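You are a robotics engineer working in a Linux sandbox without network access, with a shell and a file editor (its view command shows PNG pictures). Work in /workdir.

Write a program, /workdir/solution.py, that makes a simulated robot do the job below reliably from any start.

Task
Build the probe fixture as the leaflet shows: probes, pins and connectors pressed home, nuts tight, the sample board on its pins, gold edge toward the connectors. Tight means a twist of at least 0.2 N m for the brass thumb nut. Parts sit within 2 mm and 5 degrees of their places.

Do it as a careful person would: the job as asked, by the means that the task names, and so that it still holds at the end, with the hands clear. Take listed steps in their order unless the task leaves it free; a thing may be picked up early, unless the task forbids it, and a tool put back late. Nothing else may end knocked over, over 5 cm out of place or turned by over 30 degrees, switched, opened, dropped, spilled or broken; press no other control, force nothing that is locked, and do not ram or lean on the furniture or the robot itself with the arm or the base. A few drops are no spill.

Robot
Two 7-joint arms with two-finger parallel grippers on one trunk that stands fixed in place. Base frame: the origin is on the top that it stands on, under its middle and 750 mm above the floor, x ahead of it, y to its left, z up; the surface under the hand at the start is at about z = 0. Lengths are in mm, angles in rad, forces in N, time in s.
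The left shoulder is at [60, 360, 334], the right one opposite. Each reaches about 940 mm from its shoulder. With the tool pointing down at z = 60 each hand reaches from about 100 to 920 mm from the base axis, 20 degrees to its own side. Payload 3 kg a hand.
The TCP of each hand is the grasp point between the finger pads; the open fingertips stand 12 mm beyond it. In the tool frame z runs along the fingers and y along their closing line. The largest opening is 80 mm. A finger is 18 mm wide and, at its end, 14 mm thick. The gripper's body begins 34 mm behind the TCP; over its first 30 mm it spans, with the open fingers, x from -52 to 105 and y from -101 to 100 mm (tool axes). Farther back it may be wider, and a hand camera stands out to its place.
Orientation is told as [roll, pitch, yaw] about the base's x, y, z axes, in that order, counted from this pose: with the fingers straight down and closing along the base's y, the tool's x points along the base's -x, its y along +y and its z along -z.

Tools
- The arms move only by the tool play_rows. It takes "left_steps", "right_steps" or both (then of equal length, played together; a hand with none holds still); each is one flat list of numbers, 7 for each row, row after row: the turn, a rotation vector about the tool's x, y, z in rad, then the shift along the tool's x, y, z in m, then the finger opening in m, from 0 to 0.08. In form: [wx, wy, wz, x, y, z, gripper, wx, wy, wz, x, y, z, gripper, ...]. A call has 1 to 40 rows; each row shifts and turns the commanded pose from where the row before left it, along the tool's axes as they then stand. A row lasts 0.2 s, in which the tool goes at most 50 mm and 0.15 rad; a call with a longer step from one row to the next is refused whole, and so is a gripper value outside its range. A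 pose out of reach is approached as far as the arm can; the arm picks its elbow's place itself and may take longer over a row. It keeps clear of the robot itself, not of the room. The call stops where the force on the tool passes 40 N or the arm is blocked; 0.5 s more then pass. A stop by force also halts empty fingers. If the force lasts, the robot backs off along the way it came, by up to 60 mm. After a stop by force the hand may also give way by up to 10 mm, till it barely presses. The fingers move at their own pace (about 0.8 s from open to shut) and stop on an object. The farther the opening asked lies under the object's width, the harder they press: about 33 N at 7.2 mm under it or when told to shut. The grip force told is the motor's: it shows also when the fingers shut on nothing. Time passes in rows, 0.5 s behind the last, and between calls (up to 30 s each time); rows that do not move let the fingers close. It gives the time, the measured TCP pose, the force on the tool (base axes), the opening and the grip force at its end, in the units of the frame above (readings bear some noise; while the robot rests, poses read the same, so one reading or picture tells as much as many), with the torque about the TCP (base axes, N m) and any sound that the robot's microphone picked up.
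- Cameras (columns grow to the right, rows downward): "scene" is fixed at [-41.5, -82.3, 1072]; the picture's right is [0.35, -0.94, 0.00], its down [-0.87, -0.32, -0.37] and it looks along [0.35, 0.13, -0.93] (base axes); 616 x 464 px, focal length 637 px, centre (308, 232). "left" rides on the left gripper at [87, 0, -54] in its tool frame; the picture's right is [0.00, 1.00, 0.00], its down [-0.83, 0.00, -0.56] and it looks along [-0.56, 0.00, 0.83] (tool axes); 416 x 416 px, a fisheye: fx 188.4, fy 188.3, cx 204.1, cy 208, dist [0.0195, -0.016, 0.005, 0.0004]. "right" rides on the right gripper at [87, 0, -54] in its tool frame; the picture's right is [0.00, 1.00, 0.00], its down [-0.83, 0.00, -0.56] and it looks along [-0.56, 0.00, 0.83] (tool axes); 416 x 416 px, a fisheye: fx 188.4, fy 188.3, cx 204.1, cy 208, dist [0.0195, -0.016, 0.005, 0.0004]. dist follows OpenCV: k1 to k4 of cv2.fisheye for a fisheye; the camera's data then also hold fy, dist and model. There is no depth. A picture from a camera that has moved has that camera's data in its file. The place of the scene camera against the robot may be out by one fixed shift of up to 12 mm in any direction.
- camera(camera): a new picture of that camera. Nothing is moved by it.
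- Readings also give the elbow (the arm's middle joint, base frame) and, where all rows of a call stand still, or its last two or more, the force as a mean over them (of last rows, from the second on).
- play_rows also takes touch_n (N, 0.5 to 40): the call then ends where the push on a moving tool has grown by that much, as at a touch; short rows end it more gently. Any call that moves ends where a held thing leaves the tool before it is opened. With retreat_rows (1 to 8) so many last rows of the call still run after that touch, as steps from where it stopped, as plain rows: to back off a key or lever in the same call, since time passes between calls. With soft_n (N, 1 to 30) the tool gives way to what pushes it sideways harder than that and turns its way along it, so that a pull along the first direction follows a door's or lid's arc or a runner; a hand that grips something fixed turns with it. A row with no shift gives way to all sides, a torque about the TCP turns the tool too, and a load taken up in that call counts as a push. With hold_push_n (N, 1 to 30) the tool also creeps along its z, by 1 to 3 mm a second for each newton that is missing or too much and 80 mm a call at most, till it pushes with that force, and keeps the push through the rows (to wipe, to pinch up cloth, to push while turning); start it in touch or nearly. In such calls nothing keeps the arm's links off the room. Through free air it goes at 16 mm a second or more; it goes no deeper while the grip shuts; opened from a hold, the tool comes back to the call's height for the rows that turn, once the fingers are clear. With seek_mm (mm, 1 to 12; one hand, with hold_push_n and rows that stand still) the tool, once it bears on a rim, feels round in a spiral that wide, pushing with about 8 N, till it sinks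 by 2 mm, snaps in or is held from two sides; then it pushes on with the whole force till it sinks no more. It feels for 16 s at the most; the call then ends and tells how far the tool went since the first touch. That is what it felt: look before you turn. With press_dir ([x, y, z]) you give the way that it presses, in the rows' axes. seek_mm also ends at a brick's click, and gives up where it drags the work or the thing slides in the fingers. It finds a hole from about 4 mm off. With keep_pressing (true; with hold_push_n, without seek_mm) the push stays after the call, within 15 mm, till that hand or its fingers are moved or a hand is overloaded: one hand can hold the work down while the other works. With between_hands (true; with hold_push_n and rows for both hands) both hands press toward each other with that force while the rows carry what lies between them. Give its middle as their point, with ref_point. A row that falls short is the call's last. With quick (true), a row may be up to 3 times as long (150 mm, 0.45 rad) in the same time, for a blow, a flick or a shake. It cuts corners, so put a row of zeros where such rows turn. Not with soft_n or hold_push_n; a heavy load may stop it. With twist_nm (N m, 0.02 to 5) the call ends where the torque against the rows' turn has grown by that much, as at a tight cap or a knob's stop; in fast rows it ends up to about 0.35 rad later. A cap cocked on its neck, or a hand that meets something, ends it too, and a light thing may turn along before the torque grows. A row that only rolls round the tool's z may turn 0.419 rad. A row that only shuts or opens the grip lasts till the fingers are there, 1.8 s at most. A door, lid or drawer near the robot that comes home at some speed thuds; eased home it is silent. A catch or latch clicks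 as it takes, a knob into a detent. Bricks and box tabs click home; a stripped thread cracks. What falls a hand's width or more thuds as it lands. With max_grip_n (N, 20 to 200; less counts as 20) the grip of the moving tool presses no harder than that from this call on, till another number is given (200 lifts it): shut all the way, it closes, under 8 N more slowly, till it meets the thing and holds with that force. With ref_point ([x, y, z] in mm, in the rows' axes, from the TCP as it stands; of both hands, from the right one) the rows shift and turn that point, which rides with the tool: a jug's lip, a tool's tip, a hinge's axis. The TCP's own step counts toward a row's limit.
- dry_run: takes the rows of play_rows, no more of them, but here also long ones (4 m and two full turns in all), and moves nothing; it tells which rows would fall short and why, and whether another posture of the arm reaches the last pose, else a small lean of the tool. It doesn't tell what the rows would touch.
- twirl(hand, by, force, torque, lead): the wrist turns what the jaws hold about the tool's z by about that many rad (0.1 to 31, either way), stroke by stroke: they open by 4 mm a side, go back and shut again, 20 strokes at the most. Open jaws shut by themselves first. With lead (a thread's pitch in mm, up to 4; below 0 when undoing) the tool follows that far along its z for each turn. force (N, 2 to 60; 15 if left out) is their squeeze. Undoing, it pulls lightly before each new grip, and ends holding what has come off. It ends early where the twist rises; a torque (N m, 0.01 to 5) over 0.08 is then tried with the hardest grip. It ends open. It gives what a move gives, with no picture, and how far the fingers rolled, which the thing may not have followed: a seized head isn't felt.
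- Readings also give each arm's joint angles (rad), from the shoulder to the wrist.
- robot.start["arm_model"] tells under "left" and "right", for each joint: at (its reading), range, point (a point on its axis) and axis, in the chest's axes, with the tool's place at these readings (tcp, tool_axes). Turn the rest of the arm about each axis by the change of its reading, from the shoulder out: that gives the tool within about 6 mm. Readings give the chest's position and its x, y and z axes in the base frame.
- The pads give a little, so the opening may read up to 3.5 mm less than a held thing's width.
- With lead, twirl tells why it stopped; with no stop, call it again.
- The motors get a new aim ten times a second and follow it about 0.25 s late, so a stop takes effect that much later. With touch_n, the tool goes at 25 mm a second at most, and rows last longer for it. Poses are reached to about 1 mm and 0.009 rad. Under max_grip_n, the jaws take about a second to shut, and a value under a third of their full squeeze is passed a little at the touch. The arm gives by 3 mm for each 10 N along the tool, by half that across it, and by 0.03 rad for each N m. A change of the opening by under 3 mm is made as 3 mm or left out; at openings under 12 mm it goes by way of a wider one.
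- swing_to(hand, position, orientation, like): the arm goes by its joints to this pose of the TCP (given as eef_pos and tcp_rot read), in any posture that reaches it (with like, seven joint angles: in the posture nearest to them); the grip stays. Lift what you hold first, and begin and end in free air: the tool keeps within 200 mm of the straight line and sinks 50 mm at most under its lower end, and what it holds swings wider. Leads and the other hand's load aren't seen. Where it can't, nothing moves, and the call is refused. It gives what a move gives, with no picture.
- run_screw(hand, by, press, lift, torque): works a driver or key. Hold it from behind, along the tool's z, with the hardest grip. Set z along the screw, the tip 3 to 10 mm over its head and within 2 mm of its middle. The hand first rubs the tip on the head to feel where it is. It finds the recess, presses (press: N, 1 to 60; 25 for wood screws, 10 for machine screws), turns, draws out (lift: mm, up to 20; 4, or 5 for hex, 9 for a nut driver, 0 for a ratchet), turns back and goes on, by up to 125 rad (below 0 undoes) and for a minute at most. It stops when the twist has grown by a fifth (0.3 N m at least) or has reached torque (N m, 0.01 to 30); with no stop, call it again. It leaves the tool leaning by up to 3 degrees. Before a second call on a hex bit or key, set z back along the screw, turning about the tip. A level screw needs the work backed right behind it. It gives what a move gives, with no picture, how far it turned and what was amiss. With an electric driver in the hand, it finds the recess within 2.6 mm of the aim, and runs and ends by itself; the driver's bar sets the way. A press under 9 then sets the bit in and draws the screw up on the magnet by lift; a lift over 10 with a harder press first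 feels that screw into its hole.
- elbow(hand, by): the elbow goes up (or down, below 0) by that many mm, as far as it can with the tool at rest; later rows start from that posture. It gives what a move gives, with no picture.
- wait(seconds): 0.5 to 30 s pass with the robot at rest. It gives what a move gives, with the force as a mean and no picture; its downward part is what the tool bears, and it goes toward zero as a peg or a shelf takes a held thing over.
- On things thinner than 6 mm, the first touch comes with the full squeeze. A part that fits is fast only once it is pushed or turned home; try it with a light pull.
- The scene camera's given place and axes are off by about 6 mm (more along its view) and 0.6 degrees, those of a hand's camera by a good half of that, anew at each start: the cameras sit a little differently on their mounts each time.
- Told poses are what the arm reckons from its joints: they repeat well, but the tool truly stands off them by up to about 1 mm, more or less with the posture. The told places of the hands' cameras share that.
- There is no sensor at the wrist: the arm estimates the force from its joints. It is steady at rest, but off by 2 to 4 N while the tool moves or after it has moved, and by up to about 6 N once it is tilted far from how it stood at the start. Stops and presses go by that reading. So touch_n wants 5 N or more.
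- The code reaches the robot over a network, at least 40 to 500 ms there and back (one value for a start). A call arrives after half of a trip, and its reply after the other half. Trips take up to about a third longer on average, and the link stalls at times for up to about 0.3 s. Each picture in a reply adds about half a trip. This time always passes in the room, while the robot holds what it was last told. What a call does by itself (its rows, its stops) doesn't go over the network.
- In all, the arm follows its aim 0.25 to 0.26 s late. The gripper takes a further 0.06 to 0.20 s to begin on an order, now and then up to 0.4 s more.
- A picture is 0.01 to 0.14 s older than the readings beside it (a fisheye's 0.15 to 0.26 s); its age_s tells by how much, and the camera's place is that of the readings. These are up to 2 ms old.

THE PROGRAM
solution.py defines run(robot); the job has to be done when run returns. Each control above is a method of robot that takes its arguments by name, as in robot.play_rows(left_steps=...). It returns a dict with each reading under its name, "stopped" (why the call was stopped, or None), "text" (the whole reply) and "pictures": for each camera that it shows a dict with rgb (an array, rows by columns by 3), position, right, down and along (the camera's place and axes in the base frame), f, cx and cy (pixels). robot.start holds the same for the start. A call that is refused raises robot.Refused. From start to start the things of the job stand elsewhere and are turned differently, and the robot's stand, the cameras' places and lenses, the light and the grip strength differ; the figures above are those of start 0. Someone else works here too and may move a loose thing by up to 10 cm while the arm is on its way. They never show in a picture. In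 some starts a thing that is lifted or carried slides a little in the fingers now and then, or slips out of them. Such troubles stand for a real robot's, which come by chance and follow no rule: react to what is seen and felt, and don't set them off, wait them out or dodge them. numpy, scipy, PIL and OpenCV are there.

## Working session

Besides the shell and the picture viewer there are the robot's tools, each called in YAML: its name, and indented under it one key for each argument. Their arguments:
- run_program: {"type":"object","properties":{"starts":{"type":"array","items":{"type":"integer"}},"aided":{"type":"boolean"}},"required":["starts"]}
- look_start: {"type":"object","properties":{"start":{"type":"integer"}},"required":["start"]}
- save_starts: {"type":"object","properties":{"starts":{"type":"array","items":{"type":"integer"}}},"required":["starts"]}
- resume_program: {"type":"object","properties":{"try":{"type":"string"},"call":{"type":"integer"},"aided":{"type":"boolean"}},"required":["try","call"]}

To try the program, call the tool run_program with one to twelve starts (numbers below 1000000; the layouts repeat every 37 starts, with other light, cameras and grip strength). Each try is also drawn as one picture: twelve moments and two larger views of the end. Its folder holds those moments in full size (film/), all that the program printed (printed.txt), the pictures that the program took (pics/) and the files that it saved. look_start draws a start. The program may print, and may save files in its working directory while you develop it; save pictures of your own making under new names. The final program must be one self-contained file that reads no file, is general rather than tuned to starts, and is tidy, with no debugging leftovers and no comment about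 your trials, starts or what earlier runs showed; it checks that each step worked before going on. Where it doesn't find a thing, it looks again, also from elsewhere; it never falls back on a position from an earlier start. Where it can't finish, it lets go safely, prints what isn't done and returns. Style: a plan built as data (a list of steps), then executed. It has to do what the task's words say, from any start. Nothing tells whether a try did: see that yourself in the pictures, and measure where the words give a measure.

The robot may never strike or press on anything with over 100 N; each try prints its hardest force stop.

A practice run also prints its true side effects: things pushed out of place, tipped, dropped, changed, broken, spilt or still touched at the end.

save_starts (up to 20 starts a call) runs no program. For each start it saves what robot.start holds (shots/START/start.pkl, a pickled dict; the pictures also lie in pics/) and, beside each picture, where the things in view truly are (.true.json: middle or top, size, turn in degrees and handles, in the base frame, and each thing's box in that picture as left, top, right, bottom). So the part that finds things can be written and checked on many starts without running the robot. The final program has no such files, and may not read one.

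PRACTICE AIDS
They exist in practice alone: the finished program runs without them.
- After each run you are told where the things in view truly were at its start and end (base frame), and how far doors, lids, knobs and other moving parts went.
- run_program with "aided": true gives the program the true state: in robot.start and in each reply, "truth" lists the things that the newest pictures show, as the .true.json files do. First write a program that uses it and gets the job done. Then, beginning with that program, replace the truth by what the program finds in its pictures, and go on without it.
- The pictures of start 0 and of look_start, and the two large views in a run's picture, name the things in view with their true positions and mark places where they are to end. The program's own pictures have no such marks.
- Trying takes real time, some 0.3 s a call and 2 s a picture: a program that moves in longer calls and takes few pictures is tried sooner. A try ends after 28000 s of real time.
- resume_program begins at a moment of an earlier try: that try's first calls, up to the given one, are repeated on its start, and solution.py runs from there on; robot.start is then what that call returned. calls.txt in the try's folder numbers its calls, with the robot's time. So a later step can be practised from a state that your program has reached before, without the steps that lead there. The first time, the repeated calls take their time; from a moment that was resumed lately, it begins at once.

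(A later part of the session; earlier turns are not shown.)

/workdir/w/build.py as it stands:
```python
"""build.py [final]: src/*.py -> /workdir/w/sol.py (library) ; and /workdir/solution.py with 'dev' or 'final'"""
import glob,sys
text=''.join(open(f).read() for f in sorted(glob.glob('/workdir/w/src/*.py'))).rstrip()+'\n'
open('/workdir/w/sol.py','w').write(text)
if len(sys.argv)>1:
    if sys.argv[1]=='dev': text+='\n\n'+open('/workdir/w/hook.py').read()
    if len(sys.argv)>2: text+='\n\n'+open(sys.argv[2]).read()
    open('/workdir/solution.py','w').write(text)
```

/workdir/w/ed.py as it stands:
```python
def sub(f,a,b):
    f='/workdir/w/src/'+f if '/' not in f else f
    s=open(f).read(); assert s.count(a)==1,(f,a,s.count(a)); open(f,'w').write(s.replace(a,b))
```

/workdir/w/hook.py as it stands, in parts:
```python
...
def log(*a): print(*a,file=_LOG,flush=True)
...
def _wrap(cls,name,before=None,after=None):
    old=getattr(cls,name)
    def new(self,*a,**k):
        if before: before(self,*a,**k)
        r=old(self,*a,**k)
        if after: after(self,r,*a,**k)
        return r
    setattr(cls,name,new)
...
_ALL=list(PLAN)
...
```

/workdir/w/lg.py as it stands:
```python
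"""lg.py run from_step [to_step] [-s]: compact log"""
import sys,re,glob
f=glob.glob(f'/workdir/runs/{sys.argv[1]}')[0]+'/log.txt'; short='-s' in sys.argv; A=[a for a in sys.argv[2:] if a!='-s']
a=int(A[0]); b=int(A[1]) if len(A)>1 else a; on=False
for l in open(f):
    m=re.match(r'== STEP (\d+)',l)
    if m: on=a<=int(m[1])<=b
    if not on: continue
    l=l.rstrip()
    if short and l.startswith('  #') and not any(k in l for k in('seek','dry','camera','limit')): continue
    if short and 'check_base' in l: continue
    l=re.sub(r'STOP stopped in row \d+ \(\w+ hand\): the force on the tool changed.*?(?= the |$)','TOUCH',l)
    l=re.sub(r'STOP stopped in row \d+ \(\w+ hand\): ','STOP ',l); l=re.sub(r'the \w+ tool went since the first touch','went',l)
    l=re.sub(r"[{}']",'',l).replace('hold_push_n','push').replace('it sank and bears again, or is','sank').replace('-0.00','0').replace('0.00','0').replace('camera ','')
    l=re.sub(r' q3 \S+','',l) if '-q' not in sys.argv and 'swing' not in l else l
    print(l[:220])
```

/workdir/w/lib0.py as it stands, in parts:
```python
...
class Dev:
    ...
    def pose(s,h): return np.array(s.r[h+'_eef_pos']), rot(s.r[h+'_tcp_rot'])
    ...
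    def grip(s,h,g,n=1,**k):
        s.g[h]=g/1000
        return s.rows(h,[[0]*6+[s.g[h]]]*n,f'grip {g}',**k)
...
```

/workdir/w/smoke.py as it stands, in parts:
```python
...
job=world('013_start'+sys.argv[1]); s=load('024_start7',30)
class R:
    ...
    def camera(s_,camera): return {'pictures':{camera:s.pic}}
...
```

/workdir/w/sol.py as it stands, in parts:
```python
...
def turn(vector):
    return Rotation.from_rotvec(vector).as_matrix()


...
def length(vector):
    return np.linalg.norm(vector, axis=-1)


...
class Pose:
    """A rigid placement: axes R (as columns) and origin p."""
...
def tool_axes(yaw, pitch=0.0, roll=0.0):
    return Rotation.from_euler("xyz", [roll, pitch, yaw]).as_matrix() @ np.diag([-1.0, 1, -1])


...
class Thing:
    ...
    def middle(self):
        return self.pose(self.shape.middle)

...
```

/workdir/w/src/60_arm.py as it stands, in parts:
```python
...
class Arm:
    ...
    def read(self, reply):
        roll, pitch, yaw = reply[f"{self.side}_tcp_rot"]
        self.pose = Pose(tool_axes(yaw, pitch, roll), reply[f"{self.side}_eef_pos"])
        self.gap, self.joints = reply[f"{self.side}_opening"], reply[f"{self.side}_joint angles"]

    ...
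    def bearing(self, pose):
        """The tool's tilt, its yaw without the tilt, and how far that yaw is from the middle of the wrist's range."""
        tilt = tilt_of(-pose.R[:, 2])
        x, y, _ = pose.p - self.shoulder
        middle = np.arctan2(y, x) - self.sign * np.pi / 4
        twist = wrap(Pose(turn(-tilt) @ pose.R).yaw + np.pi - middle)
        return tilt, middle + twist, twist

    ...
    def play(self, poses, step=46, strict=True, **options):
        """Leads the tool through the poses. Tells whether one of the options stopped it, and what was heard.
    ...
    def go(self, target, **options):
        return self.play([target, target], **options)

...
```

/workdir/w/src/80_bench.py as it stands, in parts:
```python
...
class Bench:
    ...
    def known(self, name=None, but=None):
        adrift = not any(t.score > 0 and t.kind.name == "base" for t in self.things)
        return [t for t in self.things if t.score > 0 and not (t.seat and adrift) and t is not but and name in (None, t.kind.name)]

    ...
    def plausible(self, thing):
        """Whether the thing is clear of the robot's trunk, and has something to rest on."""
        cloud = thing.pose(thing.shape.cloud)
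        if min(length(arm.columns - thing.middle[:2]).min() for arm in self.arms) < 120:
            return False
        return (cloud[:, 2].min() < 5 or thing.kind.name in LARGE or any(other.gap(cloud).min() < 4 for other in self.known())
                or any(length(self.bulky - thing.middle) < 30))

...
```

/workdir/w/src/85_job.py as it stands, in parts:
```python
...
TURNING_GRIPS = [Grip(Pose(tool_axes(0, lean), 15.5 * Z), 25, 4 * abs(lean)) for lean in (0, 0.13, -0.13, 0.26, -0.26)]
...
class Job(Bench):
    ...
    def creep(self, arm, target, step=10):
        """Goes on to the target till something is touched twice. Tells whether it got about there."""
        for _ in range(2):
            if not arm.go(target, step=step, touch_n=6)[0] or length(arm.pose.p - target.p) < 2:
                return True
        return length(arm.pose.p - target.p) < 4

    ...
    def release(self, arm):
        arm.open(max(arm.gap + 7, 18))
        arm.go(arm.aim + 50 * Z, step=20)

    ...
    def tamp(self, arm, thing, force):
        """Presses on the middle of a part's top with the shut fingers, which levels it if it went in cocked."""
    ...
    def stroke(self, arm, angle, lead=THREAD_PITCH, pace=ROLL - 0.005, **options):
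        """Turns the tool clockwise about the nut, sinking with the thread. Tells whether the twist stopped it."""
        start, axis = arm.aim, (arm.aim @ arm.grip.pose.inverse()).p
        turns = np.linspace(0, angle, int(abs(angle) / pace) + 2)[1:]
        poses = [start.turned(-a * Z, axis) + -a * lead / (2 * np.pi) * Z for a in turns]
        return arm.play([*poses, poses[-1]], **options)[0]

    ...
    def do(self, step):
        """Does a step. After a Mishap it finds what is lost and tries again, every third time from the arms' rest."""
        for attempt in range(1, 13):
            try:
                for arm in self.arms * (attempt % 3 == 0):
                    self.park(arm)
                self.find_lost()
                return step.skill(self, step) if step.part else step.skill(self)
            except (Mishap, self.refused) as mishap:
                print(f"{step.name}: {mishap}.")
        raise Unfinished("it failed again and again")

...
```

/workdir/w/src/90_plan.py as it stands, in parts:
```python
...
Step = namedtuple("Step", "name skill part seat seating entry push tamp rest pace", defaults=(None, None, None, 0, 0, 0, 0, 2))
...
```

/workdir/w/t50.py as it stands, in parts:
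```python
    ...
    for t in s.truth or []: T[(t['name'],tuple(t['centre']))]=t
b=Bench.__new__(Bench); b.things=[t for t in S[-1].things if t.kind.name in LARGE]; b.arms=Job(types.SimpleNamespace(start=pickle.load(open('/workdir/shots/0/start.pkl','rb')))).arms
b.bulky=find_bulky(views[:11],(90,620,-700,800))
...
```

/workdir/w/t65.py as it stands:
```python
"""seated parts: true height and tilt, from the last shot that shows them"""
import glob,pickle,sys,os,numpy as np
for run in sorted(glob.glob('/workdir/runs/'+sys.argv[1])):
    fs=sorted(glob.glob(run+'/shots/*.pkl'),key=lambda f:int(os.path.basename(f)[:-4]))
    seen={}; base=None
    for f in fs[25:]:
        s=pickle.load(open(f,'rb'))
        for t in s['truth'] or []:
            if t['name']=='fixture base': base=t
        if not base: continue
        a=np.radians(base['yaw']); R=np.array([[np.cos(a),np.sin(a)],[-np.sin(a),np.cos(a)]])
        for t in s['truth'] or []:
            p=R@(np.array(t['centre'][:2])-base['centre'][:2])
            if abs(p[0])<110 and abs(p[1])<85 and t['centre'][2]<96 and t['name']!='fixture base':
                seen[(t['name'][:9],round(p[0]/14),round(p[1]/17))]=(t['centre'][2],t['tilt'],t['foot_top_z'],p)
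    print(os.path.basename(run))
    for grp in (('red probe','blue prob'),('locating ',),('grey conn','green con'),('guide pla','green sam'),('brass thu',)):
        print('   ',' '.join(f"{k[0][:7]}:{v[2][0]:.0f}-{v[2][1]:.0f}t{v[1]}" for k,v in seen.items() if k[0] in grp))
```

View /workdir/w/m.png

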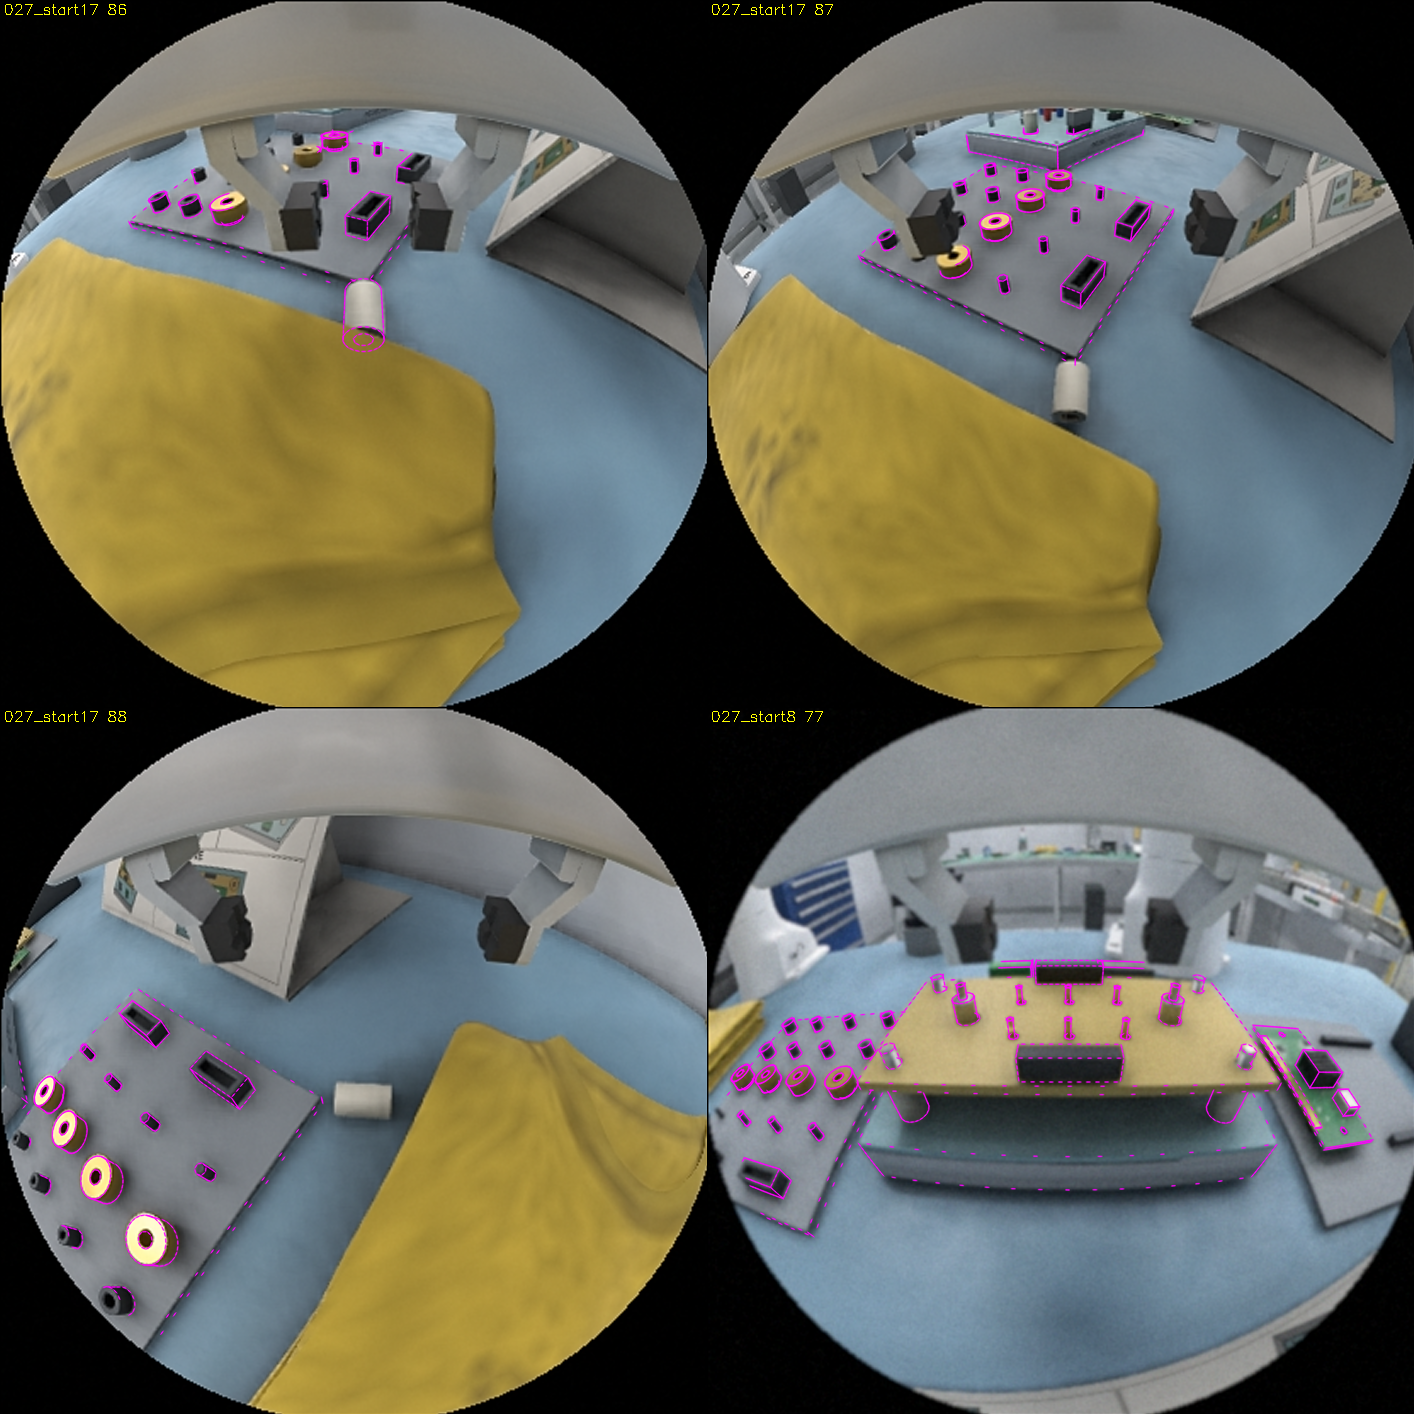

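```bash
cd /workdir/w && export OMP_NUM_THREADS=1 && cat nuts.py; python3 nuts.py '027*' | cut -c1-260; python3 lg.py 027_start23 17 17 | tail -22 | cut -c1-170
```

```text
import sys,re,glob,numpy as np
for d in sorted(glob.glob(f'/workdir/runs/{sys.argv[1]}')):
    for blk in open(d+'/log.txt').read().split('== STEP ')[1:]:
        k=int(blk.split()[0])
        if not 16<=k<=19: continue
        prev=None; tot=0; s=''; q3=0
        for l in blk.split('\n'):
            if l.startswith('MISHAP'): s+=' !'
            if 'check_seat: nut' in l and tot>1 and 'z' not in s[-8:]: s+=' z'+l.split(',')[2].split(')')[0]
            m=re.match(r"  #\d+ \d+s(?: cpu\d+)? (\w) \d+r (\{.*?\})? ?\((.*?)\) \((.*?)\) F \((.*?)\) Mz(\S+) o(\S+) g(\S+) q7 (\S+) q3 (\S+)",l)
            if not m: continue
            yaw=eval(m[4])[2]
            if m[2] and 'twist' in m[2]:
                a=(prev-yaw+0.3)%(2*np.pi)-0.3; tot+=a; q3=max(q3,abs(float(m[10])))
                if 'STOP' in l or '0.23' in m[2]: s+=f" {'c' if '0.23' in m[2] else 'S'}{'' if 'STOP' in l else '-'}({a:.1f},{mz}>{m[6]})@{tot:.0f}"
            prev=yaw; mz=m[6]; g=m[8] if float(m[8])>5 else locals().get('g')
        print(d.split('_')[-1],k,f'g{g} q3 {q3:.1f}',s[:230])
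start10 16 g34 q3 0.7  S(0.3,-0.09>-0.13)@35 c(0.3,-0.09>-0.01)@36 c(0.0,-0.03>-0.16)@36
start10 17 g34 q3 0.5  S(0.8,0.00>0.03)@36 c(0.0,-0.16>-0.16)@36 c(0.0,0.02>-0.29)@36
start10 18 g35 q3 0.4  S(0.1,-0.26>-0.16)@35 c(0.2,-0.14>-0.07)@36 c(0.2,-0.19>-0.32)@36
start10 19 g34 q3 0.7  S(0.9,-0.10>-0.09)@38 c(0.0,0.07>-0.17)@38 c(0.4,-0.06>-0.25)@38
start17 16 g29 q3 0.9  S(0.3,-0.09>-0.23)@35 c(0.0,0.15>-0.20)@35 c-(0.6,0.15>-0.07)@36 S(0.4,-0.03>-0.01)@36 c-(0.6,0.08>-0.03)@37 S(0.5,0.16>-0.06)@38 c(0.0,-0.05>0.10)@38 c-(0.6,0.24>-0.03)@38 S(0.5,0.16>0.09)@42 c(0.1,0.03>0.21)@42 c(0.0,-0.08>-0.0
start17 17 g29 q3 0.3 
start2 16 g30 q3 0.7  S(0.2,-0.10>-0.03)@35 c-(0.6,0.00>0.05)@36 S(0.4,-0.17>0.00)@36 c(0.1,-0.20>-0.26)@37 c(0.1,-0.16>-0.22)@37
start2 17 g30 q3 0.5  S(2.4,-0.03>-0.07)@38 c(0.2,-0.09>-0.08)@38 c(0.2,-0.14>-0.31)@38
start2 18 g30 q3 0.7  S(1.0,-0.06>0.01)@36 c(0.0,-0.13>-0.09)@36 c(0.0,-0.05>-0.08)@36
start2 19 g30 q3 0.3  ! S(0.1,-0.08>0.08)@38 c(0.4,-0.06>-0.08)@39 c(0.3,-0.12>-0.33)@39
start23 16 g23 q3 0.7  S(0.2,-0.10>0.00)@35 c(0.2,-0.13>-0.14)@36 c(0.2,-0.12>0.01)@36
start23 17 g23 q3 0.7  S(1.6,-0.25>-0.13)@14 c-(0.6,-0.07>-0.13)@14 S(1.2,-0.05>0.11)@37 c-(0.6,0.31>-0.17)@38 c(0.2,-0.25>-0.05)@43 c(0.1,0.15>0.05)@43 c(0.1,-0.16>-0.16)@43
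start23 18 g22 q3 0.4  S(1.5,-0.08>0.15)@24 c-(0.6,0.14>0.01)@25 S(2.8,0.12>0.09)@37 c(0.2,-0.04>0.11)@37 c(0.1,0.16>0.20)@37
start23 19 g23 q3 1.2  S(1.6,-0.01>0.04)@37 c-(0.6,0.05>0.06)@37 S(1.1,-0.19>0.15)@42 c-(0.6,0.05>0.07)@42 c(0.0,-0.07>0.01)@42 c-(0.6,0.04>0.18)@43 c(0.0,-0.16>-0.07)@43 c(0.2,-0.19>-0.16)@43 c(0.0,-0.24>0.11)@43
start26 16 g30 q3 0.6  S(1.2,-0.13>-0.11)@37 c(0.0,-0.11>-0.25)@37 c(0.1,-0.24>-0.19)@37
start26 17 g30 q3 0.5  S(3.2,-0.08>-0.16)@35 c(0.1,0.14>-0.12)@35 c(0.1,0.08>-0.07)@35
start26 18 g30 q3 0.5  S(0.3,0.02>0.10)@36 c(0.3,0.07>-0.07)@36 c(0.0,-0.05>0.05)@36
start26 19 g30 q3 2.7  S(2.7,-0.12>-0.02)@38 c(0.1,-0.20>-0.16)@38 c(0.1,-0.21>-0.16)@38
start40 16 g37 q3 1.1  S(0.5,0.06>0.31)@36 c(0.0,0.14>0.23)@36 c(0.0,0.15>0.04)@36
start40 17 g37 q3 0.6  S(1.6,0.21>-0.05)@37 c(0.0,0.05>-0.15)@37 c(0.0,0.09>0.11)@37
start40 18 g37 q3 0.4  S(1.7,-0.40>-0.15)@31 c-(0.6,-0.30>-0.20)@31 S(0.7,-0.35>-0.30)@35 c(0.6,-0.09>-0.30)@36 c(0.0,-0.30>-0.29)@36
start40 19 g37 q3 0.6  ! S(0.1,-0.22>-0.23)@35 c(0.0,-0.24>-0.24)@35 c(0.0,-0.21>-0.07)@35
start5 16 g38 q3 0.4  S(0.6,0.06>-0.01)@36 c(0.1,0.06>0.07)@36 c(0.1,-0.06>-0.11)@36
start5 17 g38 q3 0.7  S(0.5,0.22>0.22)@36 c(0.0,0.27>0.10)@36 c(0.0,0.20>0.03)@36
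start5 18 g38 q3 0.3  S(0.9,0.11>0.09)@38 c(0.2,0.07>0.01)@38 c(0.4,0.16>0.01)@38
start5 19 g38 q3 0.6  S(3.1,0.02>0.08)@35 c(0.2,0.18>-0.06)@35 c(0.1,-0.02>-0.01)@36
start8 16 g35 q3 1.0  S(3.2,0.02>-0.02)@35 c(0.1,-0.10>-0.20)@35 c(0.1,-0.05>-0.14)@35
start8 17 g35 q3 0.3  S(0.4,-0.04>0.01)@36 c(0.0,-0.23>-0.20)@36 c(0.3,0.00>-0.35)@36
start8 18 g35 q3 0.5  S(3.0,0.00>0.12)@35 c(0.0,0.05>-0.15)@35 c(0.0,-0.03>-0.28)@35
start8 19 g35 q3 0.3  S(3.2,-0.08>0.19)@13 c-(0.6,0.02>0.18)@13 S(3.2,0.17>0.14)@36 c(0.5,0.26>0.03)@36 c(0.0,0.08>0.29)@36
  #611 1056s l 1r  (130.0,50.7,85.5) (0,0,-1.57) F (-5,3,6) Mz0.31 o24.8 g23 q7 -0.29
  #612 1058s l 7r twist_nm: 0.23 (129.9,50.4,85.2) (0,0,-2.17) F (-1,1,-1) Mz-0.17 o25.1 g23 q7 -0.88
  #613 1060s l 11r  (129.7,50.7,85.3) (0.01,0,-1.57) F (-1,-0,-1) Mz0.04 o34.9 g0 q7 -0.28
  #614 1062s l 1r  (130.0,50.7,85.2) (0.01,0,-1.57) F (0,-1,-1) Mz0.02 o24.8 g23 q7 -0.28
  #615 1065s l 7r twist_nm: 0.3 (129.9,50.5,84.9) (0,0.01,2.31) F (-4,2,5) Mz-0.07 o25.3 g23 q7 -2.67
  #616 1068s l 11r  (130.1,50.5,85.0) (0.01,0,-1.57) F (-1,-1,0) Mz-0.07 o35.2 g0 q7 -0.27
  #617 1069s l 1r  (129.8,50.5,84.9) (0.01,0,-1.57) F (-4,1,4) Mz-0.01 o24.8 g23 q7 -0.27
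  #618 1071s l 7r twist_nm: 0.3 (130.1,50.2,85.0) (0,0,2.31) F (1,-2,0) Mz-0.08 o25.3 g23 q7 -2.67
  #619 1075s l 11r  (129.3,50.3,85.5) (0.01,0,-1.57) F (-1,-0,0) Mz-0.05 o35.2 g0 q7 -0.27
  #620 1076s l 1r  (129.5,50.2,85.4) (0.01,0,-1.57) F (1,-1,-0) Mz-0.25 o24.8 g23 q7 -0.27
  #621 1077s l 7r twist_nm: 0.23 (129.4,50.1,85.3) (0,0,-1.76) F (-3,1,4) Mz-0.05 o25.3 g23 q7 -0.47 STOP the torque grew by the amount
  #622 1079s l 4r  (129.3,50.2,85.2) (0,0,-1.57) F (-2,0,0) Mz0.08 o35.2 g0 q7 -0.29
  #623 1080s l 1r  (129.5,50.2,85.1) (0,0,-1.57) F (-2,2,3) Mz0.15 o24.8 g23 q7 -0.28
  #624 1081s l 7r twist_nm: 0.23 (129.5,50.0,85.1) (0,0,-1.64) F (-4,1,3) Mz0.05 o24.8 g23 q7 -0.36 STOP the torque grew by the amount
  #625 1083s l 4r  (129.4,50.1,85.0) (0,0,-1.57) F (-1,0,1) Mz-0.13 o34.8 g0 q7 -0.29
  #626 1084s l 1r  (129.5,50.0,85.0) (0,0,-1.57) F (1,-0,1) Mz-0.16 o24.8 g22 q7 -0.29
  #627 1085s l 7r twist_nm: 0.23 (129.4,50.0,85.0) (0,0,-1.62) F (3,-3,-0) Mz-0.16 o24.8 g23 q7 -0.34 STOP the torque grew by the amount
  #628 1087s l 4r  (129.5,50.0,84.7) (0,0,-1.57) F (0,-0,0) Mz0 o34.8 g0 q7 -0.29
  #629 1088s l 1r  (129.6,50.0,84.7) (0,0,-1.57) F (4,-4,-2) Mz-0.31 o24.8 g23 q7 -0.29
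  #630 1090s l 7r  (129.6,51.1,84.7) (0,0,-2.16) F (1,2,1) Mz-0.06 o24.8 g23 q7 -0.87
  #631 1092s l 1r  (129.8,50.3,84.5) (0,0,-2.17) F (-2,-1,0) Mz-0.03 o31.8 g0 q7 -0.87
  #632 1093s l 4r  (129.4,50.3,135.6) (0,0,-2.17) F (-1,-0,-1) Mz-0.18 o31.8 g0 q7 -1.06
```

```bash
cd /workdir/w; cat > e.py <<'EOF'
from ed import sub
sub('80_bench.py','''        """Whether the thing is clear of the robot's trunk, and has something to rest on."""''','''        """Whether the thing is clear of the robot's trunk and of the table, and has something to rest on."""''')
sub('80_bench.py','''        if min(length(arm.columns - thing.middle[:2]).min() for arm in self.arms) < 120:
            return False''','''        if min(length(arm.columns - thing.middle[:2]).min() for arm in self.arms) < 120 or cloud[:, 2].min() < -5:
            return False''')
sub('85_job.py','range(1, 13)','range(1, 19)')
EOF
python3 e.py; grep -n "== STEP 18" /workdir/runs/027_start23/log.txt; cat > extra.py <<'EOF'
def _exp(job):
    arm=job.arms[1]; rb=arm.robot
    nut=[t for t in job.known('nut') if t.seat and t.seat.p[0]>0 and t.seat.p[1]>0][0]
    def yaw():
        r=rb.camera(camera='scene'); log('TRUTH',[(t['centre'],t['yaw']) for t in r['truth'] if 'nut' in t['name']])
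    arm.opening=35; arm.grip=TURNING_GRIPS[0]
    start=Pose(tool_axes(-1.57),nut.pose(arm.grip.pose.p))
    arm.go(start+30*Z); yaw(); job.creep(arm,start)
    for shut in (0,1):
        for th in ((0.05,0.1,0.15,0.2,0.25) if not shut else (0.15,0.2,0.25,0.3,0.35,0.4,0.5)):
            res=[]
            for i in range(6):
                arm.opening=35; arm.play([arm.aim,start])
                if shut: arm.shut()
                st=job.stroke(arm,0.6,0,pace=0.1,twist_nm=th)
                res.append(f"{arm.bearing(start)[1]-arm.bearing(arm.pose)[1]:.2f}" if st else '-')
            log('RES',shut,th,res)
        job.release(arm); yaw(); arm.opening=35; job.creep(arm,start)
    for tq in (0.22,0.3,0.4):
        arm.opening=35; arm.play([arm.aim,start])
        r=rb.twirl(hand='left',by=3,force=15,torque=tq,lead=1.5); log('TWIRL',r['text'][:700]); arm.read(r); arm.aim=arm.pose
    job.release(arm); yaw()
_ALL[18]=Step('exp',_exp)
RESUME=('027_start23',18,19)
EOF
python3 build.py dev extra.py
```

```text
796:== STEP 18 the nut at (86, -18) after call 632 at 1093s
```

resume_program:
  try: "027_start23"
  call: 632
  aided: true

```text
start 23: the program ran to its end; ended at 1164 s after 37 calls; force stops 12, the hardest at 51 N; side effects: none; picture: runs/030_start23/film.png
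truly, at the start (base frame, mm): fixture base middle [233.0, 69.0, 40.0], turned 157.0 degrees; white spacer middle [381.0, -110.0, 22.0], turned -90.0 degrees; white spacer middle [192.0, -277.0, 8.0], turned 93.0 degrees; white spacer middle [401.0, -187.0, 22.0], turned 128.0 degrees; white spacer middle [381.0, -260.0, 22.0], turned -90.0 degrees; guide plate middle [391.0, 397.0, 27.0], turned 0.0 degrees; green sample board middle [331.0, 269.0, 28.0], turned 1.0 degrees; red probe middle [243.0, -210.0, 32.0], turned -90.0 degrees; blue probe middle [243.0, -110.0, 32.0], turned -90.0 degrees; red probe middle [289.0, -210.0, 32.0], turned -90.0 degrees; blue probe middle [243.0, -160.0, 32.0], turned -90.0 degrees; blue probe middle [289.0, -160.0, 32.0], turned -90.0 degrees; red probe middle [289.0, -110.0, 32.0], turned -90.0 degrees; locating pin middle [243.0, -260.0, 38.0], turned -90.0 degrees; locating pin middle [289.0, -260.0, 38.0], turned -90.0 degrees; grey connector middle [427.0, -140.0, 25.0], turned -90.0 degrees
truly, at the end (base frame, mm): fixture base middle [233.0, 69.0, 40.0], turned 157.0 degrees; white spacer middle [131.0, 50.0, 49.0], turned 58.0 degrees; white spacer middle [192.0, -277.0, 8.0], turned 93.0 degrees; white spacer middle [161.0, 119.0, 49.0], turned 172.0 degrees; white spacer middle [319.0, 51.0, 49.0], turned -49.0 degrees; guide plate middle [225.0, 50.0, 73.0], turned -23.0 degrees; green sample board middle [331.0, 269.0, 28.0], turned 1.0 degrees; locating pin middle [277.0, 28.0, 65.0], turned 21.0 degrees; locating pin middle [174.0, 73.0, 65.0], turned 21.0 degrees; grey connector middle [300.0, 112.0, 51.0], turned -23.0 degrees; green connector middle [218.0, 147.0, 51.0], turned -23.0 degrees; brass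 thumb nut middle [293.0, -139.0, 15.0], turned -90.0 degrees; brass thumb nut middle [335.0, -160.0, 15.0], turned -90.0 degrees; brass thumb nut middle [335.0, -210.0, 15.0], turned -90.0 degrees; brass thumb nut middle [335.0, -260.0, 15.0], turned -90.0 degrees; yellow t-shirt middle [412.0, 630.0, 43.0], its own corners (two of the hem, then the upper outer ends) [[290.0, 641.0, 6.0], [428.0, 647.0, 5.0], [303.0, 531.0, 9.0], [333.0, 697.0, 5.0]], the middle of its top edge [545.0, 606.0, 13.0], 13% lying open
exp: the left arm fell short.
exp: the left arm fell short.
exp: the left arm fell short.
exp: the left arm fell short.
exp: the left arm fell short.
exp: the left arm fell short.
exp: the left arm fell short.
exp: the left arm fell short.
exp: the left arm fell short.
exp: the left arm fell short.
exp: the left arm fell short.
exp: the left arm fell short.
exp: the left arm fell short.
exp: the left arm fell short.
exp: the left arm fell short.
exp: the left arm fell short.
exp: the left arm fell short.
exp: the left arm fell short.
Stopped, because it failed again and again. Not done: exp.
```

```bash
cd /workdir/w; grep -A6 "^TWIRL" /workdir/runs/030_start23/log.txt | cut -c1-300 | head -40;  grep "^RES\|^TRUTH" /workdir/runs/030_start23/log.txt
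```

```text
TRUTH []
```

```bash
cd /workdir/w && head -24 /workdir/runs/030_start23/log.txt | cut -c1-260; ls /workdir/runs/030_start23; head -5 /workdir/runs/030_start23/calls.txt; sed -n '625,640p' /workdir/runs/030_start23/calls.txt; echo; sed -n '625,640p' /workdir/runs/027_start23/calls.txt
```

```text
== STEP 18 exp after call 632 at 0s
  #633 1105s l 6r  (241.3,27.3,130.0) (0.02,0.00,1.57) F (-2,-1,1) Mz-0.13 o34.9 g0 q7 -2.77 q3 1.56 
  #634 1105s camera scene shot 0
TRUTH []
  #635 1108s l 5r {'touch_n': 6} (240.9,27.9,100.0) (0.02,0.00,1.57) F (-1,-1,1) Mz-0.06 o34.9 g0 q7 -2.75 q3 1.46 
  #636 1110s l 23r  (204.8,34.4,95.1) (0.02,0.01,0.56) F (0,-0,0) Mz-0.05 o34.9 g0 q7 -3.64 q3 1.47  left hand out of reach, approached as far as the arm can: row 9 (row 9: joint 7 at its end (1 is at the shoulder); short by 5.0 mm and 0.14 rad)
MISHAP the left arm fell short
  #637 1111s l 16r  (204.8,34.5,95.0) (0.02,0.01,0.56) F (-0,-1,0) Mz0.02 o34.9 g0 q7 -3.64 q3 1.47  left hand out of reach, approached as far as the arm can: row 1 (row 1: joint 7 at its end (1 is at the shoulder); short by 5.0 mm and 0.14 rad)
MISHAP the left arm fell short
  #638 1111s dry left hand would fall short: row 2, 3, 4, 5, 6, 7, 8, 9, 10, 11, 12 (row 2: joint 2, 7 at its end (1 is at the shoulder); short by 30.0 mm and 0.035 rad; another posture of the arm reaches the last pose)
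  #639 1112s l 2r  (204.4,33.7,159.4) (0.01,0.01,0.56) F (-0,-1,-1) Mz0.10 o34.9 g0 q7 -3.64 q3 1.67 
  #640 1120s l swing_to {'hand': 'left', 'position': [204.69711254117883, 34.29422508235763, 159.8456688117682], 'orientation': [0.016000000000000014, 0.0050000000000001155, 0.5640000000000002], 'like': [1.1527284259418975, 1.621, 0.0, 2.716, -1.482, 1.658, 1.
  #641 1126s l 29r  (260.0,740.1,340.4) (0.00,0.00,-0.00) F (-2,0,-0) Mz-0.01 o34.9 g0 q7 -0.67 q3 -0.90 
  #642 1128s l 18r  (215.7,500.3,262.5) (0.00,-0.01,-0.54) F (-1,-0,0) Mz-0.06 o34.9 g0 q7 -0.43 q3 -0.90  left hand out of reach, approached as far as the arm can: row 6 (row 6: joint 2, 4 at its end (1 is at the shoulder); short by 5.0 mm and 0.017 rad)
MISHAP the left arm fell short
  #643 1129s l 12r  (215.6,499.0,262.4) (-0.01,0.00,-0.55) F (-0,-0,-1) Mz-0.16 o34.9 g0 q7 -0.43 q3 -0.90  left hand out of reach, approached as far as the arm can: row 1 (row 1: joint 2, 4 at its end (1 is at the shoulder); short by 42.0 mm and 0.087 rad)
MISHAP the left arm fell short
  #644 1130s l 12r  (216.4,497.1,262.7) (-0.01,0.00,-0.55) F (-1,0,-1) Mz-0.14 o34.9 g0 q7 -0.43 q3 -0.89  left hand out of reach, approached as far as the arm can: row 1 (row 1: joint 2, 4 at its end (1 is at the shoulder); short by 42.0 mm and 0.087 rad)
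MISHAP the left arm fell short
  #646 1133s l 11r  (260.7,739.9,339.8) (0.00,0.00,-0.01) F (-2,-1,0) Mz-0.13 o34.9 g0 q7 -0.34 q3 -1.11 
  #647 1135s l 18r  (214.8,500.3,262.5) (-0.01,0.00,-0.55) F (-1,-0,-1) Mz-0.08 o34.9 g0 q7 -0.43 q3 -0.90  left hand out of reach, approached as far as the arm can: row 6 (row 6: joint 2, 4 at its end (1 is at the shoulder); short by 4.0 mm and 0.0 rad)
MISHAP the left arm fell short
  #648 1136s l 12r  (215.2,499.0,262.1) (-0.01,0.00,-0.56) F (-1,-0,-1) Mz-0.16 o34.9 g0 q7 -0.44 q3 -0.90  left hand out of reach, approached as far as the arm can: row 1 (row 1: joint 2, 4 at its end (1 is at the shoulder); short by 43.0 mm and 0.087 rad)
MISHAP the left arm fell short
calls.txt
film
film.png
log.txt
pics
printed.txt
solution.py
states
1 0.1 s dry_run
2 3.7 s play_rows
3 3.9 s dry_run
4 9.3 s play_rows
5 9.4 s dry_run
625 1092.1 s play_rows
626 1093.3 s play_rows
627 1095.7 s play_rows
628 1097.5 s play_rows
629 1098.8 s play_rows
630 1100.8 s play_rows
631 1102.0 s play_rows
632 1103.4 s play_rows
633 1105.2 s play_rows
634 1105.4 s camera
635 1107.5 s play_rows
636 1110.0 s play_rows
637 1110.8 s play_rows
638 1111.0 s dry_run
639 1112.0 s play_rows
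640 1119.7 s swing_to

625 1083.2 s play_rows
626 1084.2 s play_rows
627 1085.2 s play_rows
628 1087.2 s play_rows
629 1088.3 s play_rows
630 1090.3 s play_rows
631 1091.8 s play_rows
632 1093.2 s play_rows
633 1095.1 s dry_run
634 1101.9 s play_rows
635 1102.0 s dry_run
636 1108.5 s play_rows
637 1108.6 s camera
638 1110.4 s play_rows
639 1112.6 s play_rows
640 1113.6 s play_rows
```

View /workdir/runs/030_start23/film.png

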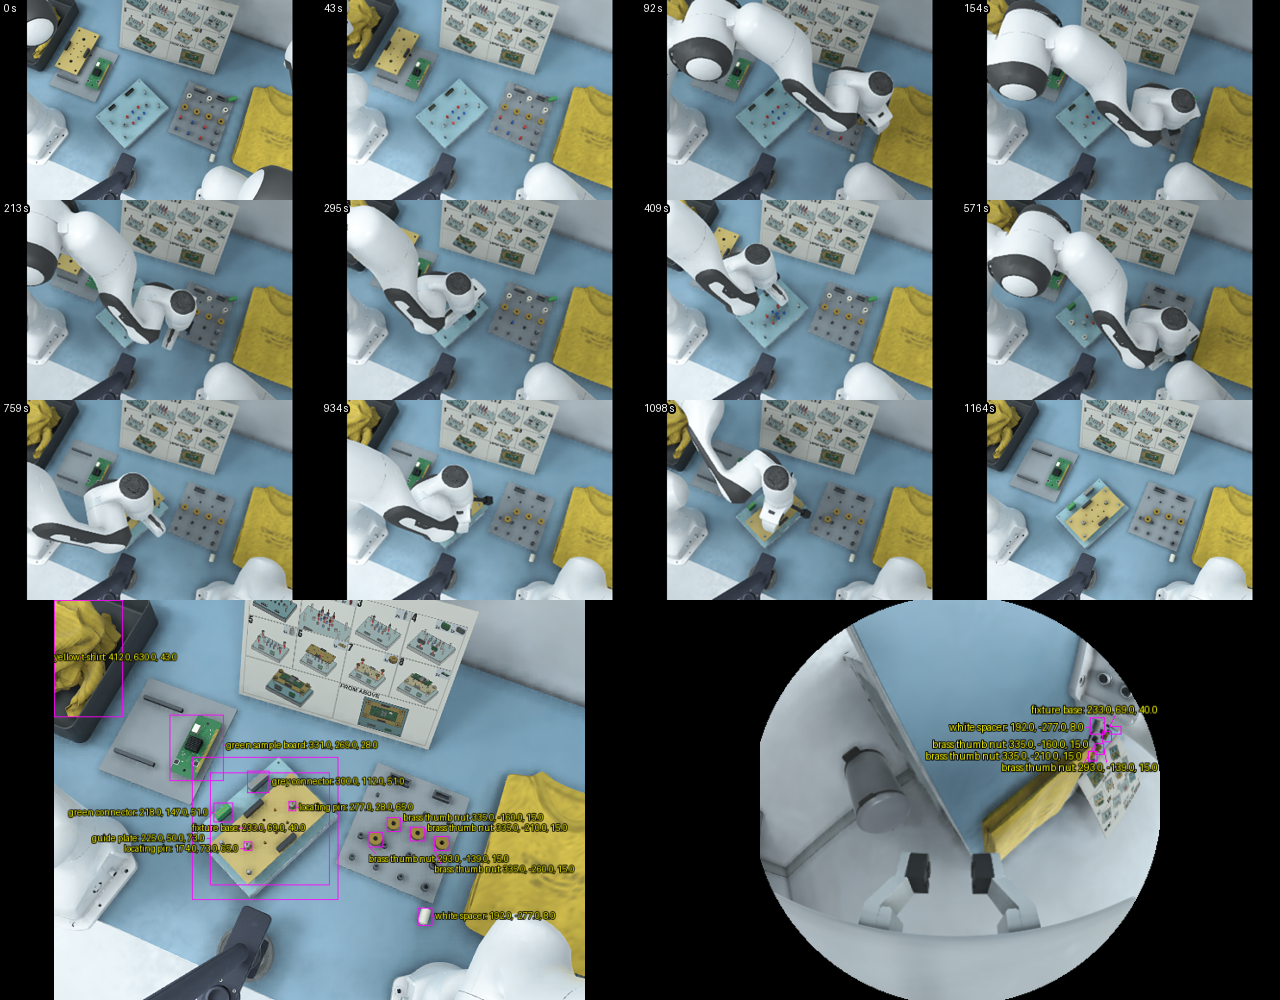

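```bash
cd /workdir/w
cat > extra.py <<'EOF'
CAP=3600
def _exp(job,r,step):
    if step is not _ALL[16]: return
    arm=[a for a in job.arms if not a.resting][0]; rb=arm.robot
    nut=[t for t in job.known('nut') if t.seat][0]
    start=Pose(turn(0.6*Z)@arm.aim.R,nut.pose(arm.grip.pose.p))
    arm.opening=35; arm.go(start+30*Z); job.creep(arm,start); arm.shut()
    g=rb.wait(seconds=0.5)[arm.side+'_grip_force']
    if g<27:
      for shut in (0,1):
        for th in ((0.05,0.1,0.15,0.2) if not shut else (0.15,0.2,0.25,0.3,0.35,0.4)):
            res=[]
            for i in range(5):
                arm.opening=35; arm.play([arm.aim,start])
                if shut: arm.shut()
                st=job.stroke(arm,0.6,0,pace=0.1,twist_nm=th)
                res.append(f"{arm.bearing(start)[1]-arm.bearing(arm.pose)[1]:.2f}" if st else '-')
            log('RES',g,shut,th,res)
      for tq in (0.22,0.3,0.4):
        arm.opening=35; arm.play([arm.aim,start])
        r=rb.twirl(hand=arm.side,by=3,force=15,torque=tq,lead=1.5); log('TWIRL',r['text'][:500]); arm.read(r); arm.aim=arm.pose
      arm.opening=35; arm.play([arm.aim,start]); arm.shut(); job.stroke(arm,0.6,0,pace=0.1)
    job.release(arm)
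_wrap(Job,'do',after=_exp)
EOF
export OMP_NUM_THREADS=1; python3 build.py dev extra.py; python3 smoke.py 12 1 0.1 | tail -3 | cut -c1-300; rm -rf src_031; cp -r src src_031
```

```text
Traceback (most recent call last):
  File "/workdir/w/smoke.py", line 5, in <module>
    job=world('013_start'+sys.argv[1]); s=load('024_start7',30)
  File "/workdir/w/t24.py", line 7, in world
    job=Job(fake()); f=f'/workdir/w/world_{run}.pkl'
  File "/workdir/w/sol.py", line 1126, in __init__
    self.arms, self.refused = [Arm(robot, "right"), Arm(robot, "left")], robot.Refused
                                                                         ^^^^^^^^^^^^^
AttributeError: 'types.SimpleNamespace' object has no attribute 'Refused'
```

```bash
cd /workdir/w && grep -n "SimpleNamespace" *.py | head -5; sed -i 's/SimpleNamespace(start=/SimpleNamespace(Refused=KeyError,start=/' dv.py t2*.py; export OMP_NUM_THREADS=1; python3 smoke.py 12 1 0.1 | tail -3 | cut -c1-400
```

```text
dv.py:97:    return types.SimpleNamespace(view=v,tool=tool,things=things,held=None if d['held'] is None else things[d['held']],grip=d['grip'] and Grip(U(d['grip'][0]),*d['grip'][1:]),truth=s['truth'],gap=s['gap'],n=s['n'],side=s['side'],mount=U(d['mount']),pic=s['pic'])
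t24.py:5:    st=pickle.load(open('/workdir/shots/0/start.pkl','rb')); return types.SimpleNamespace(start=st)
t32.py:5:st=pickle.load(open('/workdir/shots/0/start.pkl','rb')); A={h:Arm(types.SimpleNamespace(start=st),h) for h in('left','right')}
t50.py:16:b=Bench.__new__(Bench); b.things=[t for t in S[-1].things if t.kind.name in LARGE]; b.arms=Job(types.SimpleNamespace(start=pickle.load(open('/workdir/shots/0/start.pkl','rb')))).arms
the nut at (-86, -18): the right arm was stopped on its way.
the nut at (-86, -18) 286; the nut at (86, 58) 357; the nut at (86, -18) 413; the nut at (-86, 58) 461; the board at (0, 20): the right arm doesn't reach the place in that posture.
the board at (0, 20) 473; 
```

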